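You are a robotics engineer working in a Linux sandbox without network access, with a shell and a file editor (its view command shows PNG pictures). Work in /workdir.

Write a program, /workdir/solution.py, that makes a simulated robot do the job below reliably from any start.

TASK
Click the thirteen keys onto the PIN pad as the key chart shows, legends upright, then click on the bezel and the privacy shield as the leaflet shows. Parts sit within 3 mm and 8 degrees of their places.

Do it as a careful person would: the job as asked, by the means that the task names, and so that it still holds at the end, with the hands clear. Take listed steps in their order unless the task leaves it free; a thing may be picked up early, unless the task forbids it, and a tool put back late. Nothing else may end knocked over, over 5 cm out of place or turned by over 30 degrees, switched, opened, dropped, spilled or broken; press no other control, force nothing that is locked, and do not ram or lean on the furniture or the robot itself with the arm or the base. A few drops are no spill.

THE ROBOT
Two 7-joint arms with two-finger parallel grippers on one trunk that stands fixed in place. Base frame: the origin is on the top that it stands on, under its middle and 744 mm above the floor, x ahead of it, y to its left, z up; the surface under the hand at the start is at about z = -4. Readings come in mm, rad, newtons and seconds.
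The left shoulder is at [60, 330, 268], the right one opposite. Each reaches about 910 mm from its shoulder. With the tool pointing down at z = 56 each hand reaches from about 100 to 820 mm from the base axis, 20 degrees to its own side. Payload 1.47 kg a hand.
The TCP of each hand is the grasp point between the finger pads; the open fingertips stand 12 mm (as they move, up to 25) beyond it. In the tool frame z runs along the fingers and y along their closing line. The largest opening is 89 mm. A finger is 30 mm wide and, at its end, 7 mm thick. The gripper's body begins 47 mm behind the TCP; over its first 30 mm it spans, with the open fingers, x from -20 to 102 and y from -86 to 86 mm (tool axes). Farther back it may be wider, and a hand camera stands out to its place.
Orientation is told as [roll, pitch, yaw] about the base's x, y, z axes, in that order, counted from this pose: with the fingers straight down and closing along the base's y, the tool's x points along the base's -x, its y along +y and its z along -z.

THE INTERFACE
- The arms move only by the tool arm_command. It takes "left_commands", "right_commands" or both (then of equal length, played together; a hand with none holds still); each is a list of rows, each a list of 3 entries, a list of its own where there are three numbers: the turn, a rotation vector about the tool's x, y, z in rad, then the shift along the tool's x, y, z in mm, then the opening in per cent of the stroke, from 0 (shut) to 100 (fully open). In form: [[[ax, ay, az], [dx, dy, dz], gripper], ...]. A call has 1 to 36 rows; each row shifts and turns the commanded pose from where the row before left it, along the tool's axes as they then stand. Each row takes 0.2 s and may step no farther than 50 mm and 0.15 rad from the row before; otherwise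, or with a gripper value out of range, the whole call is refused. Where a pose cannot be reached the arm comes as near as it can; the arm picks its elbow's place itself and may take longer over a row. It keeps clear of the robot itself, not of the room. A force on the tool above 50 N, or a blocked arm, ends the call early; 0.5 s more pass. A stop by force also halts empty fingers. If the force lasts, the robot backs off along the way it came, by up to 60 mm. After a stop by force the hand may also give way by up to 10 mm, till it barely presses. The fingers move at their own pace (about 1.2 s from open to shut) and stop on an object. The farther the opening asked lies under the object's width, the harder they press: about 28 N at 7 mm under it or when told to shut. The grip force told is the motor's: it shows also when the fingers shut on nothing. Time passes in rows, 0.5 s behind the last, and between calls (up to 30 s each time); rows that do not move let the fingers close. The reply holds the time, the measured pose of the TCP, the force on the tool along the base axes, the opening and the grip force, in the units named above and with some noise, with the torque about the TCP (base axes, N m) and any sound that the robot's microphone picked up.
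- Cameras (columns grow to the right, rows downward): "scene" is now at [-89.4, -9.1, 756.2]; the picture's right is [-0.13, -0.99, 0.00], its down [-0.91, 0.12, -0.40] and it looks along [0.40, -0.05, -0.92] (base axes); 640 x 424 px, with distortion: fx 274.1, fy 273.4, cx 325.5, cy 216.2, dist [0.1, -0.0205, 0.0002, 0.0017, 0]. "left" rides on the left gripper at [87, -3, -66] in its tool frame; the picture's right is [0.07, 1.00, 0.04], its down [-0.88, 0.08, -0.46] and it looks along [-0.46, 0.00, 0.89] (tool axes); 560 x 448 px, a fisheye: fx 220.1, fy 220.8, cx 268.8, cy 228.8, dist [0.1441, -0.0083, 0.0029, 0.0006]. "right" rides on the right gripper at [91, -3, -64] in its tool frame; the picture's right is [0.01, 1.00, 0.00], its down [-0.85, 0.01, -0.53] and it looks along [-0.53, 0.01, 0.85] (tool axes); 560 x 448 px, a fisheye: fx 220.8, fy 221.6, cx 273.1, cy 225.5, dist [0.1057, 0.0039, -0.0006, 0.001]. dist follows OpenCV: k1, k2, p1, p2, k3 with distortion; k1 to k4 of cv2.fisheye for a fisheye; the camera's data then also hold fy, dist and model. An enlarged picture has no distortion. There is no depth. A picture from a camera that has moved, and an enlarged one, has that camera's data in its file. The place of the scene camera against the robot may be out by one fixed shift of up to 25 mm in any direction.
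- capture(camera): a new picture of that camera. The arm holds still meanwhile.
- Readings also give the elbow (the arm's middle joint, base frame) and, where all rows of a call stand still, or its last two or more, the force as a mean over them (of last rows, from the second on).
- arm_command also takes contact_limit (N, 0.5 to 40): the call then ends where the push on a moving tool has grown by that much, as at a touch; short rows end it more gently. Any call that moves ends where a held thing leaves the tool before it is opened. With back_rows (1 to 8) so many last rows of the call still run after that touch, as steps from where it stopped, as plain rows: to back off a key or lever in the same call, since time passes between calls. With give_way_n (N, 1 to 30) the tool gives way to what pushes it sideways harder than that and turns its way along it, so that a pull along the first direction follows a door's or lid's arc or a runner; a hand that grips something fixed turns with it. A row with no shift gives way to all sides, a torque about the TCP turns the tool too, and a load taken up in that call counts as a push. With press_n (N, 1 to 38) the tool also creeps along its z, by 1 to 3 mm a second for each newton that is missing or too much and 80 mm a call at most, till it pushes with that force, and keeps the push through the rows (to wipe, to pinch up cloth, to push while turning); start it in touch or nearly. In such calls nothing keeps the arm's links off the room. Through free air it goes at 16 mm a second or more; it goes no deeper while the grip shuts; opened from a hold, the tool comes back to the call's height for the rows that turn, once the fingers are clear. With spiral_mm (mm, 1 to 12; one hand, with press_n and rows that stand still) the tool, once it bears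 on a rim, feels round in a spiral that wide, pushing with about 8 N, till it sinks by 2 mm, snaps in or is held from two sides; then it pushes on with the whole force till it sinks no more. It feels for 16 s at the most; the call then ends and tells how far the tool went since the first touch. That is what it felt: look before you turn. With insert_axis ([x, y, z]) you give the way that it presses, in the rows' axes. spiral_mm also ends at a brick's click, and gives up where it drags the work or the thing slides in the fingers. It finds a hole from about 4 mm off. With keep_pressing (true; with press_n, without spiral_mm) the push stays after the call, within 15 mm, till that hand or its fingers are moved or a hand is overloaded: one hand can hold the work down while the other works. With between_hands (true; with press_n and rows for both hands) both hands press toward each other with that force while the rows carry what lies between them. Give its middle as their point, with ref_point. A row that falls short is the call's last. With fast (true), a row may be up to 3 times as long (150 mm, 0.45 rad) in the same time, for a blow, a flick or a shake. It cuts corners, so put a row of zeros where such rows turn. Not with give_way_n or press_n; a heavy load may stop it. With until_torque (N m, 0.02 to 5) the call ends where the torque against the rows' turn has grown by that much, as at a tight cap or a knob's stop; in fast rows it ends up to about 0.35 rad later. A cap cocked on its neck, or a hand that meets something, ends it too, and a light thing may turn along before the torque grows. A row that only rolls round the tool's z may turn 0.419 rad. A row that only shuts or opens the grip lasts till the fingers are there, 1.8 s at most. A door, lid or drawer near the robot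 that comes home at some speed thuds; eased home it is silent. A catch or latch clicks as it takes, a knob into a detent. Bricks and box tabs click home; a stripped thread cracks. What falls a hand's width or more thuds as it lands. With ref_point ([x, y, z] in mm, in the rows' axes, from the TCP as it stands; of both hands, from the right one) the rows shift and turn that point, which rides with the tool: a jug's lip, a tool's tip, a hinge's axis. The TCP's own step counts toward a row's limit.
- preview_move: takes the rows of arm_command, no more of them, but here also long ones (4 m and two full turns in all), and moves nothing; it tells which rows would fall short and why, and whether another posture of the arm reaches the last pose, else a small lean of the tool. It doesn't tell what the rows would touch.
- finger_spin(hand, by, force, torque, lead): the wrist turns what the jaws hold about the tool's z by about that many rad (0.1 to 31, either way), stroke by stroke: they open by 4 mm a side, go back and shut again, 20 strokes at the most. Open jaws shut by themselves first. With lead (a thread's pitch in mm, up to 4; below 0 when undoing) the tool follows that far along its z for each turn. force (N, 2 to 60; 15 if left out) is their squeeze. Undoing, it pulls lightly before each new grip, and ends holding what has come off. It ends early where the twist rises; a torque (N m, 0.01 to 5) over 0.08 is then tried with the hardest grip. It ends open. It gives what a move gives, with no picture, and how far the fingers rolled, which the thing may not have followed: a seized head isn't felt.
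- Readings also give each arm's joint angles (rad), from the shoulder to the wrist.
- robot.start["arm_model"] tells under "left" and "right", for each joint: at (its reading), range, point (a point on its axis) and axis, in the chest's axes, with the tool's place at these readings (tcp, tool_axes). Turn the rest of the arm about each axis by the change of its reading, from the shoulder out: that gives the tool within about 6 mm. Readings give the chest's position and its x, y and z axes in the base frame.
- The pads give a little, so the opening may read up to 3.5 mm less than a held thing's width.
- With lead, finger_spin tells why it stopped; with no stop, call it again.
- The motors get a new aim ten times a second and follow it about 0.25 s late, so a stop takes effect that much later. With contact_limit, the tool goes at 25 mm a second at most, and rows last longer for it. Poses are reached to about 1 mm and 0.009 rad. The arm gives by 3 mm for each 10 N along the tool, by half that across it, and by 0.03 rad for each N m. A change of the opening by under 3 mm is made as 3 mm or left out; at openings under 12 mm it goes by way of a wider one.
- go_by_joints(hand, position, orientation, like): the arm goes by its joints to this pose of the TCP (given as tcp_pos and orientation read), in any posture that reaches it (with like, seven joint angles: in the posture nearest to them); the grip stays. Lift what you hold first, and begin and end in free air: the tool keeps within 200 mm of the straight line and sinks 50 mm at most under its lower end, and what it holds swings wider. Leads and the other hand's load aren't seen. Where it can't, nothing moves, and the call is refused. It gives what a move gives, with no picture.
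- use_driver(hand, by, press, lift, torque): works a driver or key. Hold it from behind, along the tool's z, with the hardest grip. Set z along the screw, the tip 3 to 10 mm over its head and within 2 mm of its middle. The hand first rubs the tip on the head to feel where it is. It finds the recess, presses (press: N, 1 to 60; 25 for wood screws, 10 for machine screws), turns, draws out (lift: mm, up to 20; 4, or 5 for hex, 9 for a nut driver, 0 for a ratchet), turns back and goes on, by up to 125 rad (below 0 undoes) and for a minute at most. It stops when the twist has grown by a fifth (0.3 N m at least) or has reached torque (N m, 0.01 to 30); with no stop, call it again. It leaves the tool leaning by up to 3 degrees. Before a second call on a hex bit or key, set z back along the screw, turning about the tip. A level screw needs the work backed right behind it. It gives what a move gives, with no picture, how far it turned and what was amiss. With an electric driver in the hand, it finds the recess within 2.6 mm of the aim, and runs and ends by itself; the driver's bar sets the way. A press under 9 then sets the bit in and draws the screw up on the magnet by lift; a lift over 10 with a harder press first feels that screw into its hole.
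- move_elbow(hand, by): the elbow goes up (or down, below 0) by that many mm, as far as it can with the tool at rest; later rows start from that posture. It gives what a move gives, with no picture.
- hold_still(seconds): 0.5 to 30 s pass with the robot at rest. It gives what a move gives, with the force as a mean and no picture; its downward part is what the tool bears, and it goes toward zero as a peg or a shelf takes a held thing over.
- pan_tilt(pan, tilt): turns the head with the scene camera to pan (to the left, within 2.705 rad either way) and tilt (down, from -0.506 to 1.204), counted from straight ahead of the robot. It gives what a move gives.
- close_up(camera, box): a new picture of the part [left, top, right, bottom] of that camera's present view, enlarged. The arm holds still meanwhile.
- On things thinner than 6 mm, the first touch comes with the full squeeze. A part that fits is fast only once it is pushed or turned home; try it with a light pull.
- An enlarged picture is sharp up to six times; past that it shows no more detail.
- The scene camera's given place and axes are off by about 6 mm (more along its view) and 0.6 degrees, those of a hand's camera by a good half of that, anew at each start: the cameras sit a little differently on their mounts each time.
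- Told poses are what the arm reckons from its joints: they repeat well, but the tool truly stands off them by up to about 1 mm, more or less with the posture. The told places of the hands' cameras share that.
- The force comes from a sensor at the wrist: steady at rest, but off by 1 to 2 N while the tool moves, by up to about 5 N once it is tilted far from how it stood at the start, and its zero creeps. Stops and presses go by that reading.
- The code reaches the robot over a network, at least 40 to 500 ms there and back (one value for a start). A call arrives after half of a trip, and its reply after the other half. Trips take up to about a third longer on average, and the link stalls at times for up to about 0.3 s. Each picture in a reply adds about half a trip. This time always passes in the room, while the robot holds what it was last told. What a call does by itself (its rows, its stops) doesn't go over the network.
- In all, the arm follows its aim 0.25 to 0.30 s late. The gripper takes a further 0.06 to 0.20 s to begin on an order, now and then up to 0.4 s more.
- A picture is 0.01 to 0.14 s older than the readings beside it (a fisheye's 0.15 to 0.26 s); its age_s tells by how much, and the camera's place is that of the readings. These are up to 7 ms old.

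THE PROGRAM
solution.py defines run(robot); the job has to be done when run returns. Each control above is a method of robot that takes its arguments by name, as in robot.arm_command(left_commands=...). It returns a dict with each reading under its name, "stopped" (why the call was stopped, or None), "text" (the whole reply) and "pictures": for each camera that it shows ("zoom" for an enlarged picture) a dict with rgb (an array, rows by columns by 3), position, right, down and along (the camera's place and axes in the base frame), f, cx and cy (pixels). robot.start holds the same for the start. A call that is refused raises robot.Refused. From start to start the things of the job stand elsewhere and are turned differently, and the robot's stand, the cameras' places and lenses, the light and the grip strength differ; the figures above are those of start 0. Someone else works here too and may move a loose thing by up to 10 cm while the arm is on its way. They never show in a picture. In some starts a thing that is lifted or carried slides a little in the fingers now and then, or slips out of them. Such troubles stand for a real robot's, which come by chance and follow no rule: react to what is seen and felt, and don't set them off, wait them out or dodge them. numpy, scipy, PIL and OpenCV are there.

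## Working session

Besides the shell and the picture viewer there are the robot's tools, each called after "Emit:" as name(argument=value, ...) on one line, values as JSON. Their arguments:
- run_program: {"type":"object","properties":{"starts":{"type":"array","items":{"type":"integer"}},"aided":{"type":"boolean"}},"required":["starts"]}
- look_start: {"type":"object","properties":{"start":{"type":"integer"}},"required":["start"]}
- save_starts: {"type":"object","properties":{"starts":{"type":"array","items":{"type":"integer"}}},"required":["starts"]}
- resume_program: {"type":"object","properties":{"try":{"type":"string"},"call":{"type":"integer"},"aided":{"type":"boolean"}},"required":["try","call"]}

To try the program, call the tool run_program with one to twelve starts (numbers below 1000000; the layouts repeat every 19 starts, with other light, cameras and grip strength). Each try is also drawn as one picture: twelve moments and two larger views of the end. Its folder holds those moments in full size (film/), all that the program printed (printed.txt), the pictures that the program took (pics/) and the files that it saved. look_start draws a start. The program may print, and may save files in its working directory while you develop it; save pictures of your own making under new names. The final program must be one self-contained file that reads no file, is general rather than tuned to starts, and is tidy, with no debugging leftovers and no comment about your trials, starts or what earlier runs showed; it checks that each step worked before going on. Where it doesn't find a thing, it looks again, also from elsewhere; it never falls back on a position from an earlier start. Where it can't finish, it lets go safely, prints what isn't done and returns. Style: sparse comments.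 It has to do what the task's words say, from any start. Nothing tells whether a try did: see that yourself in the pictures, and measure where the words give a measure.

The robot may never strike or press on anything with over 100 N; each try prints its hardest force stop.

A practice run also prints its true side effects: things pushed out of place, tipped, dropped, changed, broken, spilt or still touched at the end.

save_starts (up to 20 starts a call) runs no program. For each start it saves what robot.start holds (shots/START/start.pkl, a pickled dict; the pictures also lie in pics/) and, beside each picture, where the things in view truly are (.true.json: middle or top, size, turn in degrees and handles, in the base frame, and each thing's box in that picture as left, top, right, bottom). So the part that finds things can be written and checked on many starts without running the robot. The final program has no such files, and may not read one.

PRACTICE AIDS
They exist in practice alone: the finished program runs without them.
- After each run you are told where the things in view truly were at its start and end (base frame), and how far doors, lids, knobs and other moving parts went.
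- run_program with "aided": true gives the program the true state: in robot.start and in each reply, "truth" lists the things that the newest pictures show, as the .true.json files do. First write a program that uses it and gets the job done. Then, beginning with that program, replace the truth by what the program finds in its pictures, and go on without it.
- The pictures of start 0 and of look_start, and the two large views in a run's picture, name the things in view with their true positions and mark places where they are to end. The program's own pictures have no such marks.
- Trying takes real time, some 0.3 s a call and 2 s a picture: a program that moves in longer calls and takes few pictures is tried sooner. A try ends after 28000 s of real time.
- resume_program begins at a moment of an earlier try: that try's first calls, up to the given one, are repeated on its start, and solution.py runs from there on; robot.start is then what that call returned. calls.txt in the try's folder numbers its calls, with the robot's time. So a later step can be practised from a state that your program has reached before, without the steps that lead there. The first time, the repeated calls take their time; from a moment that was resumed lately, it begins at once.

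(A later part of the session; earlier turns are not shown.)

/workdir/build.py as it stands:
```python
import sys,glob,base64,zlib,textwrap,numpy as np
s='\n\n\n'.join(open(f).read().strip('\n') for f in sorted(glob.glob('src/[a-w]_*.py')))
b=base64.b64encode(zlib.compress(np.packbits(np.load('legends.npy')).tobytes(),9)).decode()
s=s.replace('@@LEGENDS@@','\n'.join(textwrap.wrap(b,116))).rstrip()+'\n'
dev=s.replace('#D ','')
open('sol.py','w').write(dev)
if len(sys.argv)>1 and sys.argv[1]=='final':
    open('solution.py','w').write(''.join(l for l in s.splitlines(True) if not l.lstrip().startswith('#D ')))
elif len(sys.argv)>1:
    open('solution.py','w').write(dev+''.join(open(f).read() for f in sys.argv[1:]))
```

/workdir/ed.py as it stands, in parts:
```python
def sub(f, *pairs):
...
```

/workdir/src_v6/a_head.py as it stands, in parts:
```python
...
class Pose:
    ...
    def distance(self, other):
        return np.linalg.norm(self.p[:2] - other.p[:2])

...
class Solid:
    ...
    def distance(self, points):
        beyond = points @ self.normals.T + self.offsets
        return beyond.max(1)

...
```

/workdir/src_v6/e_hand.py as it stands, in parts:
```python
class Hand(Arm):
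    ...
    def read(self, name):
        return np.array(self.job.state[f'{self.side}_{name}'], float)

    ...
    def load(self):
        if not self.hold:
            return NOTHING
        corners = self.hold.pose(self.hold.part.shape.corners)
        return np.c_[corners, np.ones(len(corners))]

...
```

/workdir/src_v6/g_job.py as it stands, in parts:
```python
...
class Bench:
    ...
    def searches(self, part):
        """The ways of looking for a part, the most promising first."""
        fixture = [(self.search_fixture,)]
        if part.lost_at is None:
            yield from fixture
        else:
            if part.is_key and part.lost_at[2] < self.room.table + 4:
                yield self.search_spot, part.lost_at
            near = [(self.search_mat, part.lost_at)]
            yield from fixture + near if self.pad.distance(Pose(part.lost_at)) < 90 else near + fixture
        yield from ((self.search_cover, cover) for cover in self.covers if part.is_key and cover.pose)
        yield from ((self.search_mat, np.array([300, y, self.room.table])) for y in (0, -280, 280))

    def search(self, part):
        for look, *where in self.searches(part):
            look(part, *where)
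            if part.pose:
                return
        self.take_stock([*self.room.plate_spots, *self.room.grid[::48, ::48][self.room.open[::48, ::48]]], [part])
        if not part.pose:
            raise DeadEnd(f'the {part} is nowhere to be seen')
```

View /workdir/runs/020_start89/film.png

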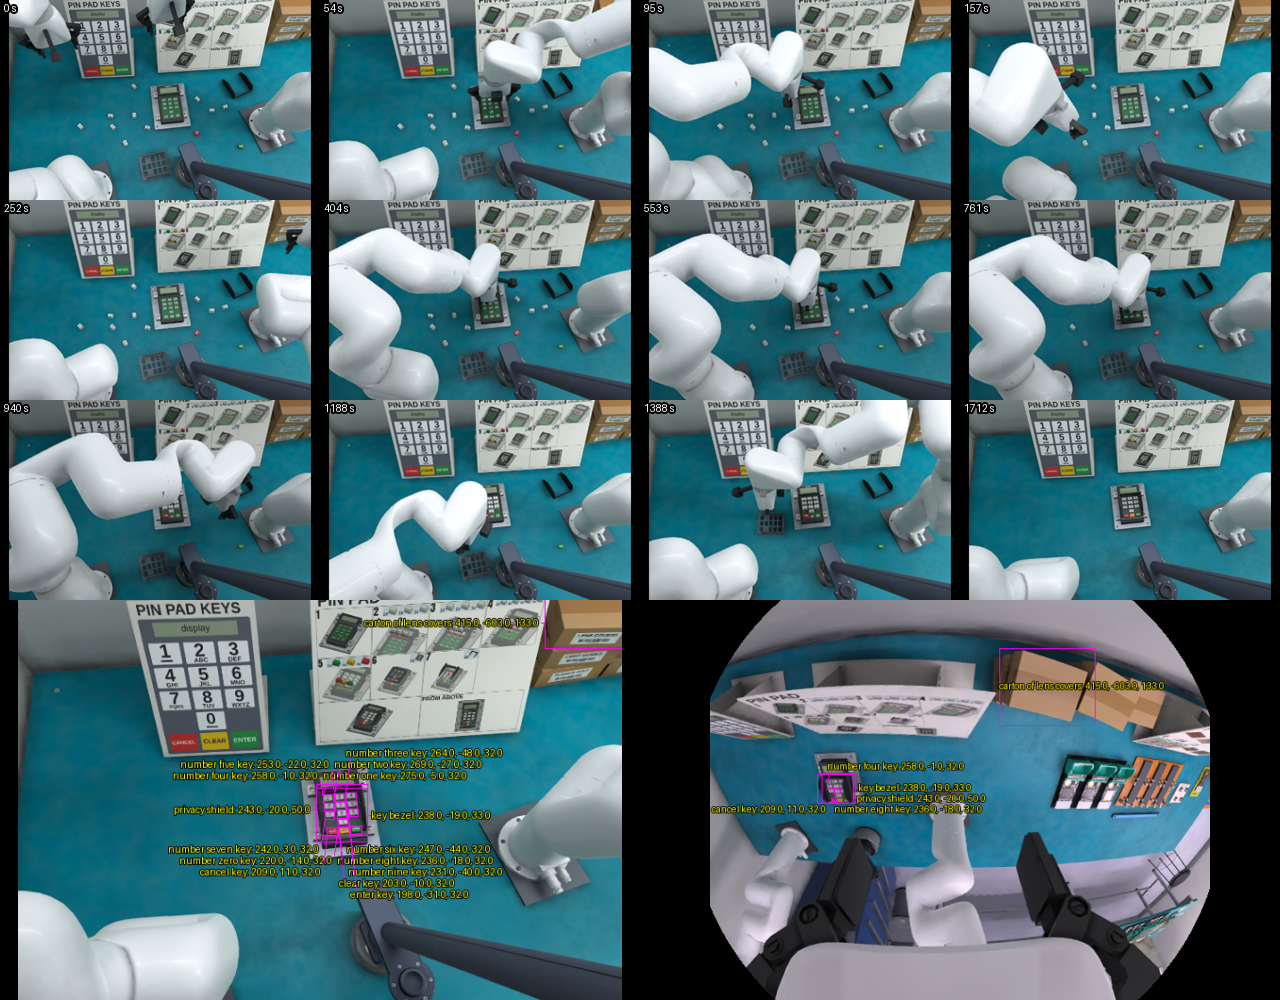

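```bash
cd /workdir && grep -v preview runs/020_start89/out.txt | grep -vE "insert|sits|hold change|proud|pad view" | cut -c1-130 | head -100
```

```text
pad site [250. -22.   0.] 0.72
board 420 0.84 [ 350. -235.    0.] -17.0
board 210 0.91 [460. 162.   0.] -17.0
right mount [ 2.479e+00 -3.654e+00 -2.001e+00 -3.000e-03  0.000e+00  1.000e-03] rms 0.31 touch -0.4 pad [236.7 -18.9  25.1] [[0.1,
board 420 0.85 [ 350. -232.   -5.] -17.0
board 210 0.92 [460. 162.  -5.] -17.0
left mount [ 2.244 -0.143 -1.621 -0.004 -0.01   0.008] rms 0.33 touch 0.5 pad [235.6 -18.1  24.7] [[-0.1, 0.1, -0.1], [0.1, -0.0, 
board 420 0.86 [ 348. -235.   -5.] -17.0
board 210 0.93 [458. 162.  -5.] -17.0
1:0.97 0:0.98  <- examine left [296. 317. 219.] 1
2:0.93 shield:0.47/0.29  <- examine left [352. 104. 219.] 2
3:0.95 4:0.95 8:0.94 0:0.97  <- examine left [248. 185. 219.] 2
7:0.96 CANCEL:0.91 shield:0.52/0.38  <- examine left [121. -45. 221.] 2
0:0.97 8:0.96 9:0.97 shield:0.38/0.42  <- examine left [147. 217. 329.] 7
5:0.93 7:0.95 6:0.95  <- examine left [ 196. -140.  220.] 3
bezel:0.56/0.89 shield:0.48/0.29  <- examine left [ 54.  81. 220.] 4
ENTER:0.94  <- examine right [  18. -201.  329.] 0
5:0.97 bezel:0.50/0.23 shield:0.77/0.93  <- examine right [ 198. -315.  220.] 9
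 <- examine right [  11. -174.  220.] 1
 <- examine right [ 267. -437.  329.] 0
 <- examine right [ -47. -444.  220.] 0
 <- examine right [ 351. -461.  331.] 0
 <- examine right [  20. -407.  330.] 0
 <- examine right [ 109. -479.  218.] 0
 <- examine right [ 222. -501.  221.] 0
 <- examine right [ 190. -451.  219.] 0
 <- examine left [483. 267. 220.] 1
 <- examine right [  13. -479.  219.] 0
7:0.97 5:0.95  <- examine right [ 142. -262.  331.] 0
ENTER:0.94 5:0.98  <- examine right [ 106. -176.  220.] 0
9:0.95 0:0.96  <- examine right [127. 154. 330.] 4
 <- examine right [ 143. -325.  328.] 0
9:0.95  <- examine left [124. 110. 219.] 1
ENTER:0.93  <- examine right [ -30. -187.  220.] 0
 <- examine left [234. 319. 329.] 1
 <- examine right [ 142. -389.  329.] 0
 <- examine right [ 104. -486.  220.] 0
key 1 plan left w 12 cost 3 park 0 [294. 318.  -5.] 4  t 366.4
1:0.96  <- examine left [300. 322. 110.] 2
  picked [294.6 317.7  -5.3] gap 11.9 off [ 0.2 -0.3  0.2]
key 2 plan right w 17 cost 0 park 0 [383.  81.  -5.] 4  t 414.8
2:0.96  <- examine right [385.  82. 111.] 4
  picked [385.   79.3  -4.9] gap 16.8 off [-0.3  0.2 -0.2]
key 3 plan left w 17 cost 0 park 0 [296. 204.  -5.] 4  t 468.4
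3:0.94 0:0.97  <- examine left [297. 204. 109.] 2
  picked [295.6 203.5  -5.3] gap 16.8 off [0.  0.4 0.5]
key 4 plan left w 12 cost 0 park 0 [265. 119.  -5.] 4  t 525.5
4:0.94 8:0.83  <- examine left [265. 120. 110.] 1
  picked [265.4 119.3  -5.3] gap 11.9 off [ 0.1 -0.2  0.1]
key 5 plan left w 17 cost 3 park 0 [ 175. -221.   -5.] 4  t 569.8
5:0.96  <- examine left [ 182. -222.  110.] 2
  picked [ 174.1 -220.7   -5.3] gap 17.1 off [-0.1 -0.5 -0.1]
key 6 plan right w 12 cost 0 park 0 [ 243. -133.   -5.] 4  t 622.0
6:0.96  <- examine right [ 242. -135.  110.] 2
  picked [ 243.4 -134.7   -4.9] gap 11.9 off [-0.1  0.2  0.2]
key 7 plan left w 12 cost 0 park 0 [ 179. -167.   -5.] 4  t 673.1
7:0.94  <- examine left [ 178. -166.  108.] 2
  picked [ 179.  -166.8   -5.3] gap 11.9 off [ 0.6 -0.1  0.1]
key 8 plan left w 12 cost 0 park 0 [201.  88.  -5.] 4  t 726.4
8:0.95  <- examine left [200.  88. 110.] 2
  picked [201.8  88.6  -5.3] gap 11.9 off [ 0.4  0.5 -0.2]
key 9 plan right w 17 cost 0 park 1 [175. 184.  -5.] 4  t 769.1
9:0.96  <- examine right [176. 183. 109.] 2
  picked [176.9 182.5  -4.9] gap 16.8 off [ 0.1  0.2 -0.1]
key 0 plan right w 17 cost 0 park 0 [250. 208.  -5.] 4  t 828.0
0:0.97  <- examine right [251. 208. 108.] 2
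  picked [252.2 207.4  -4.9] gap 17.1 off [-0.1 -0.3  0. ]
key CANCEL plan right w 17 cost 0 park 0 [117. -74.  -5.] 4  t 876.0
CANCEL:0.98  <- examine right [116. -75. 109.] 2
  picked [117.4 -75.8  -4.9] gap 17.1 off [ 0.5  0.8 -0.1]
  patch [[134.0, -74.0, 25.0], [245.0, -31.0, 25.0], [248.0, -10.0, 25.0], [231.0, -27.0, 25.0], [208.0, 71.0, 25.0], [231.0, -7.0
  inspect [134.3 -74.1  24.7] 958.6
  astray CLEAR 0.25 [143.3 -61.1  -1.3] [130.  79.] 5 23551
  inspect [245.3 -31.4  24.7] 1009.7
  astray CLEAR 0.54 [251.3 -22.9  40.7] [76.  3.] 5 23420
  inspect [248.   -9.7  24.7] 1062.5
  astray CLEAR 0.55 [235.  -19.7  40.7] [75. 13.] 5 23160
  inspect [103.7 149.    4.7] 1110.7
  astray CLEAR 0.59 [ 90.7 142.5   4.7] [14. 59.] 3 34587
  inspect [93.  62.7  4.7] 1157.4
  astray CLEAR 0.54 [80.5 75.7  4.7] [172.  26.] 4 39522
  inspect [ 246.3 -348.6    5.2] 1214.8
  astray CLEAR 0.38 [ 238.8 -337.1   27.7] [ 1. 69.] 5 69683
  inspect [ 241.3 -264.8    5.2] 1270.2
  astray CLEAR 0.33 [ 244.3 -273.3   29.7] [27. 71.] 5 77600
CLEAR:0.92  <- examine right [ 85. -42. 221.] 4
key CLEAR plan right w 17 cost 24 park 0 [85. -3. -5.] 4 move t 1309.7
key CLEAR plan right w 17 cost 26 park 0 [85. -3. -5.] 4 move t 1317.3
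key CLEAR plan right w 17 cost 24 park 1 [85. -3. -5.] 4 move t 1319.0
key CLEAR plan right w 17 cost 26 park 1 [85. -3. -5.] 4 move t 1328.8
bezel plan right w 3 cost 24 park 0 [ 63. 114.  -5.] 4 move t 1330.3
bezel plan right w 76 cost 7 park 1 [ 63. 114.  -5.] 4 move t 1338.4
bezel plan right w 3 cost 8 park 1 [ 63. 114.  -5.] 4 move t 1346.3
bezel:0.61/0.82  <- examine right [ 98. 104. 109.] 3
  measure bezel 0.82 0.83 [ 64.6 112.7  -5.2] 0.0
  picked [ 64.6 112.7  -5.2] gap 2.9 off [-0.2  0.3  0. ]
  set down [273. 123.  27.] [0.4 0.5 0.4] [ 1.197  0.422 -0.066  2.124  0.052  0.592 -0.11 ]
key CLEAR plan right w 17 cost 24 park 0 [85. -3. -5.] 4 move t 1379.4
 <- examine right [117.  49. 100.] 3
  picked [85.1 -3.4 -4.9] gap 18.0 off [ 0.4 -0.1  0.4]
```

```bash
cd /workdir && for s in 85 93 86; do echo == $s; grep -E "SETBACK|STOPPED|HEARD|astray|miss|measure key|set down" runs/020_start$s/out.txt | cut -c1-220 | head -20; grep -E " plan " runs/020_start$s/out.txt | awk '{print $1,$2}' | uniq -c | tr '\n' ';' | tr -s ' '; echo; done; tail -8 runs/020_start93/out.txt | cut -c1-250
```

```text
== 85
  measure key 4 2 0.26
SETBACK the key 4 does not lie as expected 438.6
  measure key 6 6 0.8
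  set down [276. -99.  23.] [-1.2  0.5  1.2] [ 1.066  0.005 -0.012  2.798 -1.346  0.588 -0.609]
SETBACK something is in the way of the key 9 808.5
  measure key 9 9 0.76
  set down [230. 138.  24.] [-1.6 -0.3  1. ] [ 1.382  0.417  0.01   2.22  -1.218  0.653 -0.857]
  proud 1.3 press 17 [-0.  -0.6 -5.5] [-1.2 -1.9  9.4] 82.7 ['snap']   STOPPED stopped in row 5 (right hand): the held thing left the tool; the commanded pose is now the 1325.7
 1 key 1; 1 key 2; 1 key 3; 2 key 4; 1 key 5; 1 key 6; 1 6:0.96 key; 1 key 7; 1 key 8; 26 key 9; 1 9:0.97 key; 1 key 0; 1 key CANCEL; 1 key CLEAR; 1 key ENTER; 1 bezel plan; 1 shield plan;
== 93
  proud 1.3 press 24 [ 0.   0.3 -3.1] [-2.6 -5.8 25.8] 76.8 ['snap']   STOPPED stopped in row 5 (right hand): the held thing left the tool; the commanded pose is now the 1173.1
 1 key 1; 1 key 2; 1 key 3; 1 key 4; 1 key 5; 1 key 6; 1 key 7; 1 key 8; 1 key 9; 1 key 0; 1 key CANCEL; 1 key CLEAR; 1 key ENTER; 1 bezel plan; 1 shield plan;
== 86
  measure key 1 CLEAR 0.43
SETBACK the key 1 does not lie as expected 260.2
  set down [288. -74.  25.] [-0.5 -0.1  0.6] [ 0.532  0.496  0.548  2.077 -0.337  0.848  0.237]
  miss [-0.2  0.5  0.6] 19.7
SETBACK the fingers missed the key 5 550.9
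  set down [245. -64.  28.] [-0.2  0.3 -1.9] [ 1.307  0.066 -0.559  2.686  0.953  0.672 -2.477]
  STOPPED stopped in row 6 (left hand): the held thing left the tool; the commanded pose is now the  936.1
SETBACK the key 0 slipped out of the fingers 936.1
  set down [279. -67.  29.] [-0.1 -0.2  1.2] [ 0.942  0.574  0.278  1.868 -0.429  1.197 -0.291]
 2 key 1; 1 key 2; 1 2:0.92 key; 1 key 3; 1 key 4; 11 key 5; 1 5:0.94 key; 15 key 5; 1 5:0.93 key; 1 key 6; 1 key 7; 1 key 8; 1 key 9; 2 key 0; 1 key CANCEL; 1 key CLEAR; 7 key ENTER; 1 ENTER:0.97 key; 1 bezel plan; 1 shield plan;
 <- examine right [ 346. -122.  107.] 1
  measure shield 0.92 0.92 [ 355.8 -117.6   -8.1] 0.0
  picked [ 355.8 -117.6   -8.1] gap 82.8 off [0.9 0.5 0.5]
  measure shield 0.86 0.87 [387.9 131.   58.7] 0.0
  hold change [-0.4 -0.  -0.6] [-0.2 -0.   0.1]
  insert (0, 0) [-0.8  0.  -1.5] [ 0.2 -1.  -0.7]
  proud 1.3 press 24 [ 0.   0.3 -3.1] [-2.6 -5.8 25.8] 76.8 ['snap']   STOPPED stopped in row 5 (right hand): the held thing left the tool; the commanded pose is now the 1173.1
after 0.1
```

```bash
cd /workdir && for f in runs/01[2-7]_*/out.txt runs/020_*/out.txt; do echo -n "$(dirname $f | cut -c6-) "; grep -E "proud" $f | tail -2 | sed 's/STOPPED.*/STOP/' | tr -s ' ' | tr '\n' '|'; echo; done | cut -c1-220
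```

```text
012_start1  proud 1.1 press 10 [-0.5 -1.3 0.5] [-2.3 -4.5 11. ] 60.8 1 after 0.0| proud 1.5 press 17 [ 1.1 -0.3 -1.1] [ 0.2 -3.1 17. ] 71.6 1 after 1.2|
012_start19  proud 1.2 press 10 [ 0. 0.1 -0.3] [-1.9 2. 10.1] 0.0 1 after -0.2| proud 0.5 press 10 [ 0.7 -0.4 -0.9] [-1.4 -2.6 10.6] 0.0 1 after -0.7|
012_start2 
012_start3  proud 1.0 press 10 [-0.5 -0.7 -0.5] [-3.1 2.1 10.8] 0.0 1 after -0.2|
012_start4  proud 0.8 press 10 [-0.4 0.5 -0.6] [-1.6 -2.2 10.5] 0.0 1 after -0.4| proud 1.0 press 10 [ 0.4 -0.1 -0.4] [-2.7 2.3 10.7] 0.0 1 after -0.1|
012_start5  proud 1.1 press 10 [ 0.2 -0.1 -2. ] [-0.2 0.7 5.1] 68.5 1 after -0.3| proud 1.4 press 24 [ 0.9 -0.3 -1.5] [-4.1 -6.4 31. ] 72.9 1 STOP|
012_start6  proud 0.8 press 10 [ 0.2 0.1 -0.8] [0.7 0.3 5.6] 64.0 1 after -0.3| proud 1.3 press 24 [ 0.4 -0.4 -3. ] [-0.7 -5.1 25.2] 76.4 1 STOP|
012_start7 
012_start8  proud 0.9 press 10 [ 0.7 -0.2 -0.3] [ 0.3 -1.4 9.2] 0.0 1 after -0.1| proud 0.9 press 10 [ 0.5 -0.8 -0.5] [-1.2 -2.6 9.8] 0.0 1 after -0.3|
013_start1  proud 1.6 press 24 [ 1.1 0.5 -3.9] [-0.8 -2.6 26.6] 76.7 ['snap'] STOP| proud 1.2 press 24 [ 0.3 0.5 -3.1] [-5.9 3.4 29.1] 76.7 ['pop', 'snap'] STOP|
013_start19  proud 0.6 press 10 [ 0.8 -1.2 -0.4] [-1.7 -1.1 9.3] 64.0 ['snap'] after -0.4| proud 1.2 press 24 [-0.3 -0.3 -0.9] [-5.1 6.1 32.1] 71.6 ['snap'] STOP|
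013_start2  proud 0.9 press 10 [-0.5 -0.1 -0.7] [-2.4 1.9 10.9] 0.0 ['snap'] after -0.4| proud 0.8 press 10 [-0.2 0.5 -0.6] [-1.9 2.3 10.6] 0.0 ['snap'] after -0.5|
013_start3  proud 0.9 press 10 [-0.2 0.2 -0.5] [-2.7 -2.8 11.7] 0.0 ['snap'] after -0.2| proud 1.2 press 10 [ 0.1 0.2 -0.1] [-1.8 2.5 10.3] 0.0 ['snap'] after 0.0|
013_start4  proud 1.1 press 10 [-0.7 1.2 -0.4] [-2.6 0.1 8.6] 72.8 ['pop', 'snap'] STOP| proud 1.0 press 10 [ 1.1 -0.2 -0.1] [-1.1 -0.6 7.3] 73.6 ['pop', 'pop', 'snap'] STOP|
013_start5  proud 1.2 press 10 [ 0.2 0.8 -0.4] [-0.4 -1.4 8.4] 64.4 ['snap'] after 0.0| proud 1.5 press 24 [ 0.8 -0.2 -3.5] [-1.5 -5.1 28.5] 77.3 ['snap'] STOP|
013_start6  proud 1.4 press 24 [ 0.5 1.7 -2.8] [-0.5 -2.6 25.4] 74.0 ['snap'] STOP| proud 0.3 press 38 [ 0. -0.4 -3. ] [-6.4 6. 38.3] 77.2 [] STOP|
013_start7  proud 1.3 press 10 [ 0.3 -0.4 -0.8] [0.4 0.4 7.7] 71.9 ['pop', 'snap'] after 0.3| proud 1.6 press 17 [-0.1 -0.1 -5.1] [-0.8 1.4 13.5] 81.8 ['pop', 'snap'] STOP|
013_start8  proud -0.0 STOP| proud 1.5 press 24 [ 0.5 0.5 -1.2] [-3.7 -4.7 30.3] 72.8 ['snap'] STOP|
014_start20  proud 1.7 STOP| proud 1.7 press 38 [ -2.9 -7.7 -25.5] [-10.2 -21.8 27.7] 81.1 [] after -1.4|
014_start21  proud 0.7 press 10 [ 0.2 0.7 -0.6] [-1.7 2.7 11. ] 0.0 ['snap'] after -0.3| proud 1.1 press 10 [-0.2 -0.2 -0.6] [-1.1 1.2 11.3] 0.0 ['snap'] after -0.2|
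014_start22  proud 0.9 press 10 [-0.6 -0.4 -0.5] [-1.1 -1.5 9.3] 0.0 ['snap'] after -0.3| proud 0.8 press 10 [ 0.4 0.2 -0.4] [0.8 0.1 7.5] 0.0 ['snap'] after -0.2|
014_start23  proud 1.1 press 10 [0.1 1.1 0.8] [ 0.2 3.8 10.4] 60.3 ['snap'] after 0.2| proud 1.4 press 24 [ 0.2 -0.2 -1.3] [-8.2 -8. 35.5] 74.1 ['snap'] STOP|
014_start24  proud 0.7 press 10 [ 0.4 0. -0.6] [-2.1 2.4 11.2] 0.0 ['snap'] after -0.4| proud 1.2 press 10 [ 0.2 0.3 -0.2] [-0.6 -2.1 9.7] 0.0 ['snap'] after -0.2|
014_start25  proud 0.9 press 10 [ 0.1 0. -0.6] [-0.1 -5.7 10.8] 0.0 ['snap'] after -0.2| proud 1.2 press 10 [ 0.3 0. -0.3] [-0.3 -4.5 8.9] 0.0 ['snap'] after -0.2|
015_start38  proud 1.0 press 10 [0.2 0.1 0.1] [1.1 1.7 5.9] 59.0 ['snap'] after 0.1| proud 1.4 press 24 [-0. 0.8 -3.1] [ 3.7 -1.4 13.2] 76.3 ['snap'] STOP|
015_start39  proud 1.4 press 10 [ 0.2 -0.3 -0.6] [-0.2 -0.1 6.9] 64.5 ['snap'] after 0.2| proud 1.7 press 24 [ 1.3 0.5 -3. ] [-2.2 4.6 29.2] 75.9 ['snap'] STOP|
015_start40  proud 0.9 press 10 [ 0.2 -0.2 -0.5] [-2.7 2.7 11.1] 0.0 ['snap'] after -0.3| proud 0.8 press 10 [ 0.4 0.9 -0.6] [-2.5 3.1 10. ] 0.0 ['snap'] after -0.4|
015_start41  proud 1.0 press 10 [0.2 0.5 0.5] [-2.1 1.9 9.8] 59.7 ['snap'] after -0.0| proud 1.4 STOP|
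016_start42  proud 1.1 press 17 [ 0.6 0.4 -0.7] [ 1.3 1.3 10.6] 63.6 ['snap'] STOP| proud 1.5 press 17 [ 0. -0.7 -0.7] [-0.6 -3. 16.7] 72.4 ['snap'] STOP|
016_start43  proud 1.2 press 17 [ 0.2 -0.1 0. ] [ 0.9 -2.8 16.8] 70.4 ['snap'] after 1.4| proud 1.4 press 24 [ 0.3 -0.7 -6.7] [ 0.6 -2.2 14.7] 84.8 ['snap'] STOP|
016_start44  proud 1.0 press 10 [ 0.3 -0.3 -0.6] [-0.8 0.3 7.6] 63.9 ['snap'] after 0.5| proud 1.4 press 17 [ 1.6 -0.1 -2.3] [ 0.3 1.6 16.7] 74.4 ['snap'] STOP|
016_start45  proud 0.7 press 10 [ 0.4 0.3 -0.5] [-1. 2.8 10.8] 0.0 ['snap'] after -0.1| proud 1.2 press 10 [ 0.3 -0.3 -0.2] [-2.2 -1.6 10.9] 0.0 ['snap'] after 0.0|
016_start46  proud 0.9 press 10 [0.6 0.5 0.7] [-1.1 -0.9 9.3] 56.9 ['snap'] after -0.3| proud 1.3 press 17 [0.1 0.3 0.2] [-2.1 -3.4 17.1] 70.6 ['snap'] STOP|
017_start58  proud 0.7 press 10 [ 0.8 0.7 -1.2] [-2. 0.4 8.5] 63.6 ['snap'] after -0.3| proud 1.0 press 17 [ 0.5 -0. -0.3] [-1.8 -3.7 17.3] 70.7 ['snap'] STOP|
017_start59  proud 0.9 press 10 [ 0.5 0.4 -0.9] [2.2 0.4 7. ] 63.9 ['snap'] after 0.1| proud 1.3 press 17 [ 0.9 -0.3 -1.1] [ 1.3 -0.8 13. ] 72.1 ['snap'] STOP|
017_start62  proud 1.1 press 10 [ 0.5 0.1 -0.6] [2. 0.1 3.8] 63.6 ['snap'] after 0.5| proud 1.7 press 31 [ 0.4 -0.3 -0.2] [-2.9 -2.6 32.1] 70.4 ['snap'] after 0.2|
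017_start63  proud 1.1 press 17 [ 0.3 -0.6 0.2] [-5.4 0.4 19.7] 61.2 ['snap'] after -0.0| proud 1.3 press 24 [-1.4 6.7 -3.7] [-2.8 10.8 22.4] 65.6 ['snap'] STOP|
017_start64  proud 1.2 press 10 [0.8 0.2 0.8] [0.5 0.4 6.6] 58.0 ['snap'] after 0.1| proud 1.8 press 24 [ 0.6 -0.5 -2.6] [-3. 4.4 29. ] 74.5 ['snap'] STOP|
017_start65  proud 1.2 press 17 [ 0.3 0.2 -0. ] [-2.9 -4.9 20.1] 61.6 ['snap'] STOP| proud 1.4 press 24 [ 0.2 0. -3.1] [ 0. -1.7 19.6] 76.0 ['snap'] STOP|
020_start85  proud 1.1 press 10 [ 0.1 -1. -0.4] [0.1 1.2 6.8] 64.0 ['snap'] after 0.3| proud 1.3 press 17 [-0. -0.6 -5.5] [-1.2 -1.9 9.4] 82.7 ['snap'] STOP|
020_start86  proud 1.0 press 10 [ 0.4 -0.7 -0.9] [ 0.6 -0.1 5.7] 64.1 ['snap'] after -0.1| proud 1.6 press 17 [ 0.8 1.2 -0.4] [-3.2 -4.9 23.8] 70.5 ['snap'] after 0.2|
020_start89  proud 1.2 press 17 [1. 0.2 0.3] [ 2.2 -0.5 10.1] 61.5 ['snap'] after 0.1| proud 1.6 press 24 [-0. -1.1 -1.7] [-2.3 3.9 33. ] 74.5 ['snap'] STOP|
020_start93  proud 0.8 press 10 [-0. 0.5 -0.9] [-0.7 -2.3 6.9] 64.4 ['snap'] after -0.2| proud 1.3 press 24 [ 0. 0.3 -3.1] [-2.6 -5.8 25.8] 76.8 ['snap'] STOP|
```

```bash
cd /workdir && cat > t35.py <<'E'
from off import *
for d in sys.argv[1:]:
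    L=load(f'runs/{d}/log.pkl');ks=[k for k,(n,a,r) in enumerate(L) if 'press_n' in a]
    print(d)
    last=[k for k in ks if k>ks[-1]-8]
    for k in range(last[0]-2,last[-1]+4):
        n,a,r=L[k];s='left' if 'left_commands' in a else 'right'
        print(k,a.get('press_n'),a.get('contact_limit'),r['t'],np.round(r[s+'_tcp_pos'],1),r[s+'_force'],r[s+'_finger_gap'],r[s+'_finger_force'],r.get('heard'),(r.get('stopped') or '')[30:70])
E
python3 t35.py 020_start85 020_start93
```

```text
020_start85
836 None 5 1315.8 [281.7  30.2  90.7] [-0.2, 0.0, -0.8] 70.7 0.0 None 
837 None 3 1318.9 [282.2  30.5  84.3] [-0.5, 0.0, -0.4] 71.2 0.2 None : the force on the tool changed by as mu
838 10 None 1321.4 [281.7  30.1  80.9] [0.2, 0.5, 1.4] 79.6 0.4 None 
839 17 None 1323.7 [281.6  29.   77.5] [-1.2, -1.9, 9.4] 82.7 4.9 snap 
840 2 None 1325.7 [281.3  30.4  83.7] [-0.5, 0.0, -1.1] 70.7 0.1 None  the held thing left the tool; the comma
841 None None 1326.7 [281.3  30.4  87.4] [-0.5, 0.3, -1.2] 70.7 0.1 None 
842 None 3 1329.2 [281.4  30.6  83.1] [0.0, 0.6, -0.4] 70.7 0.1 None  the force on the tool changed by as muc
843 None None 1331.0 [281.4  28.9 128.7] [-0.6, 0.2, -0.9] 70.7 0.1 None 
020_start93
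617 None 5 1160.7 [386.2 131.3  90.3] [0.5, -0.8, -1.1] 70.9 0.0 None 
618 None 3 1164.4 [386.5 131.6  83.8] [0.3, -0.8, -0.3] 71.2 0.1 None : the force on the tool changed by as mu
619 10 None 1166.8 [386.9 131.6  84. ] [-1.5, -3.0, 10.9] 68.8 4.5 None 
620 17 None 1168.7 [386.9 131.7  83.5] [-1.3, -3.4, 16.4] 69.5 6.6 None 
621 24 None 1171.1 [386.6 131.4  79.4] [-2.6, -5.8, 25.8] 76.8 14.2 snap 
622 2 None 1173.1 [385.6 131.3  82.3] [0.6, 0.1, 1.7] 71.6 1.7 None  the held thing left the tool; the comma
623 None None 1174.2 [385.4 129.8  84.7] [0.1, -0.7, -1.0] 71.2 0.1 None 
624 None 3 1176.6 [385.8 130.3  82.6] [-0.1, -1.6, 0.3] 70.9 0.1 None  the force on the tool changed by as muc
625 None None 1178.5 [386.2 130.7 127.4] [0.3, -0.7, -1.0] 70.9 0.0 None 
```

```bash
cd /workdir && cat > /tmp/e.py <<'E'
from ed import sub
s=open('src/g_job.py').read()
a=s.index("        fixture = [(self.search_fixture,)]");b=s.index("    def search(self, part):")
sub('g_', s[a:b], """        fixture = [(self.search_fixture,)]
        covers = [(self.search_cover, cover) for cover in self.covers if part.is_key and cover.pose]
        mat = [(self.search_mat, np.array([300, y, self.room.table])) for y in (0, -280, 280)]
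        if part.lost_at is None:
            return mat + fixture + covers
        spot = [(self.search_spot, part.lost_at)] if part.is_key and part.lost_at[2] < self.room.table + 4 else []
        near = [(self.search_mat, part.lost_at)]
        return spot + (fixture + near if self.pad.distance(Pose(part.lost_at)) < 90 else near + fixture) + covers + mat

""")
E
PYTHONPATH=. python3 /tmp/e.py && python3 build.py rec.py && python3 -c "import solution"
```

```text
(no output)
```

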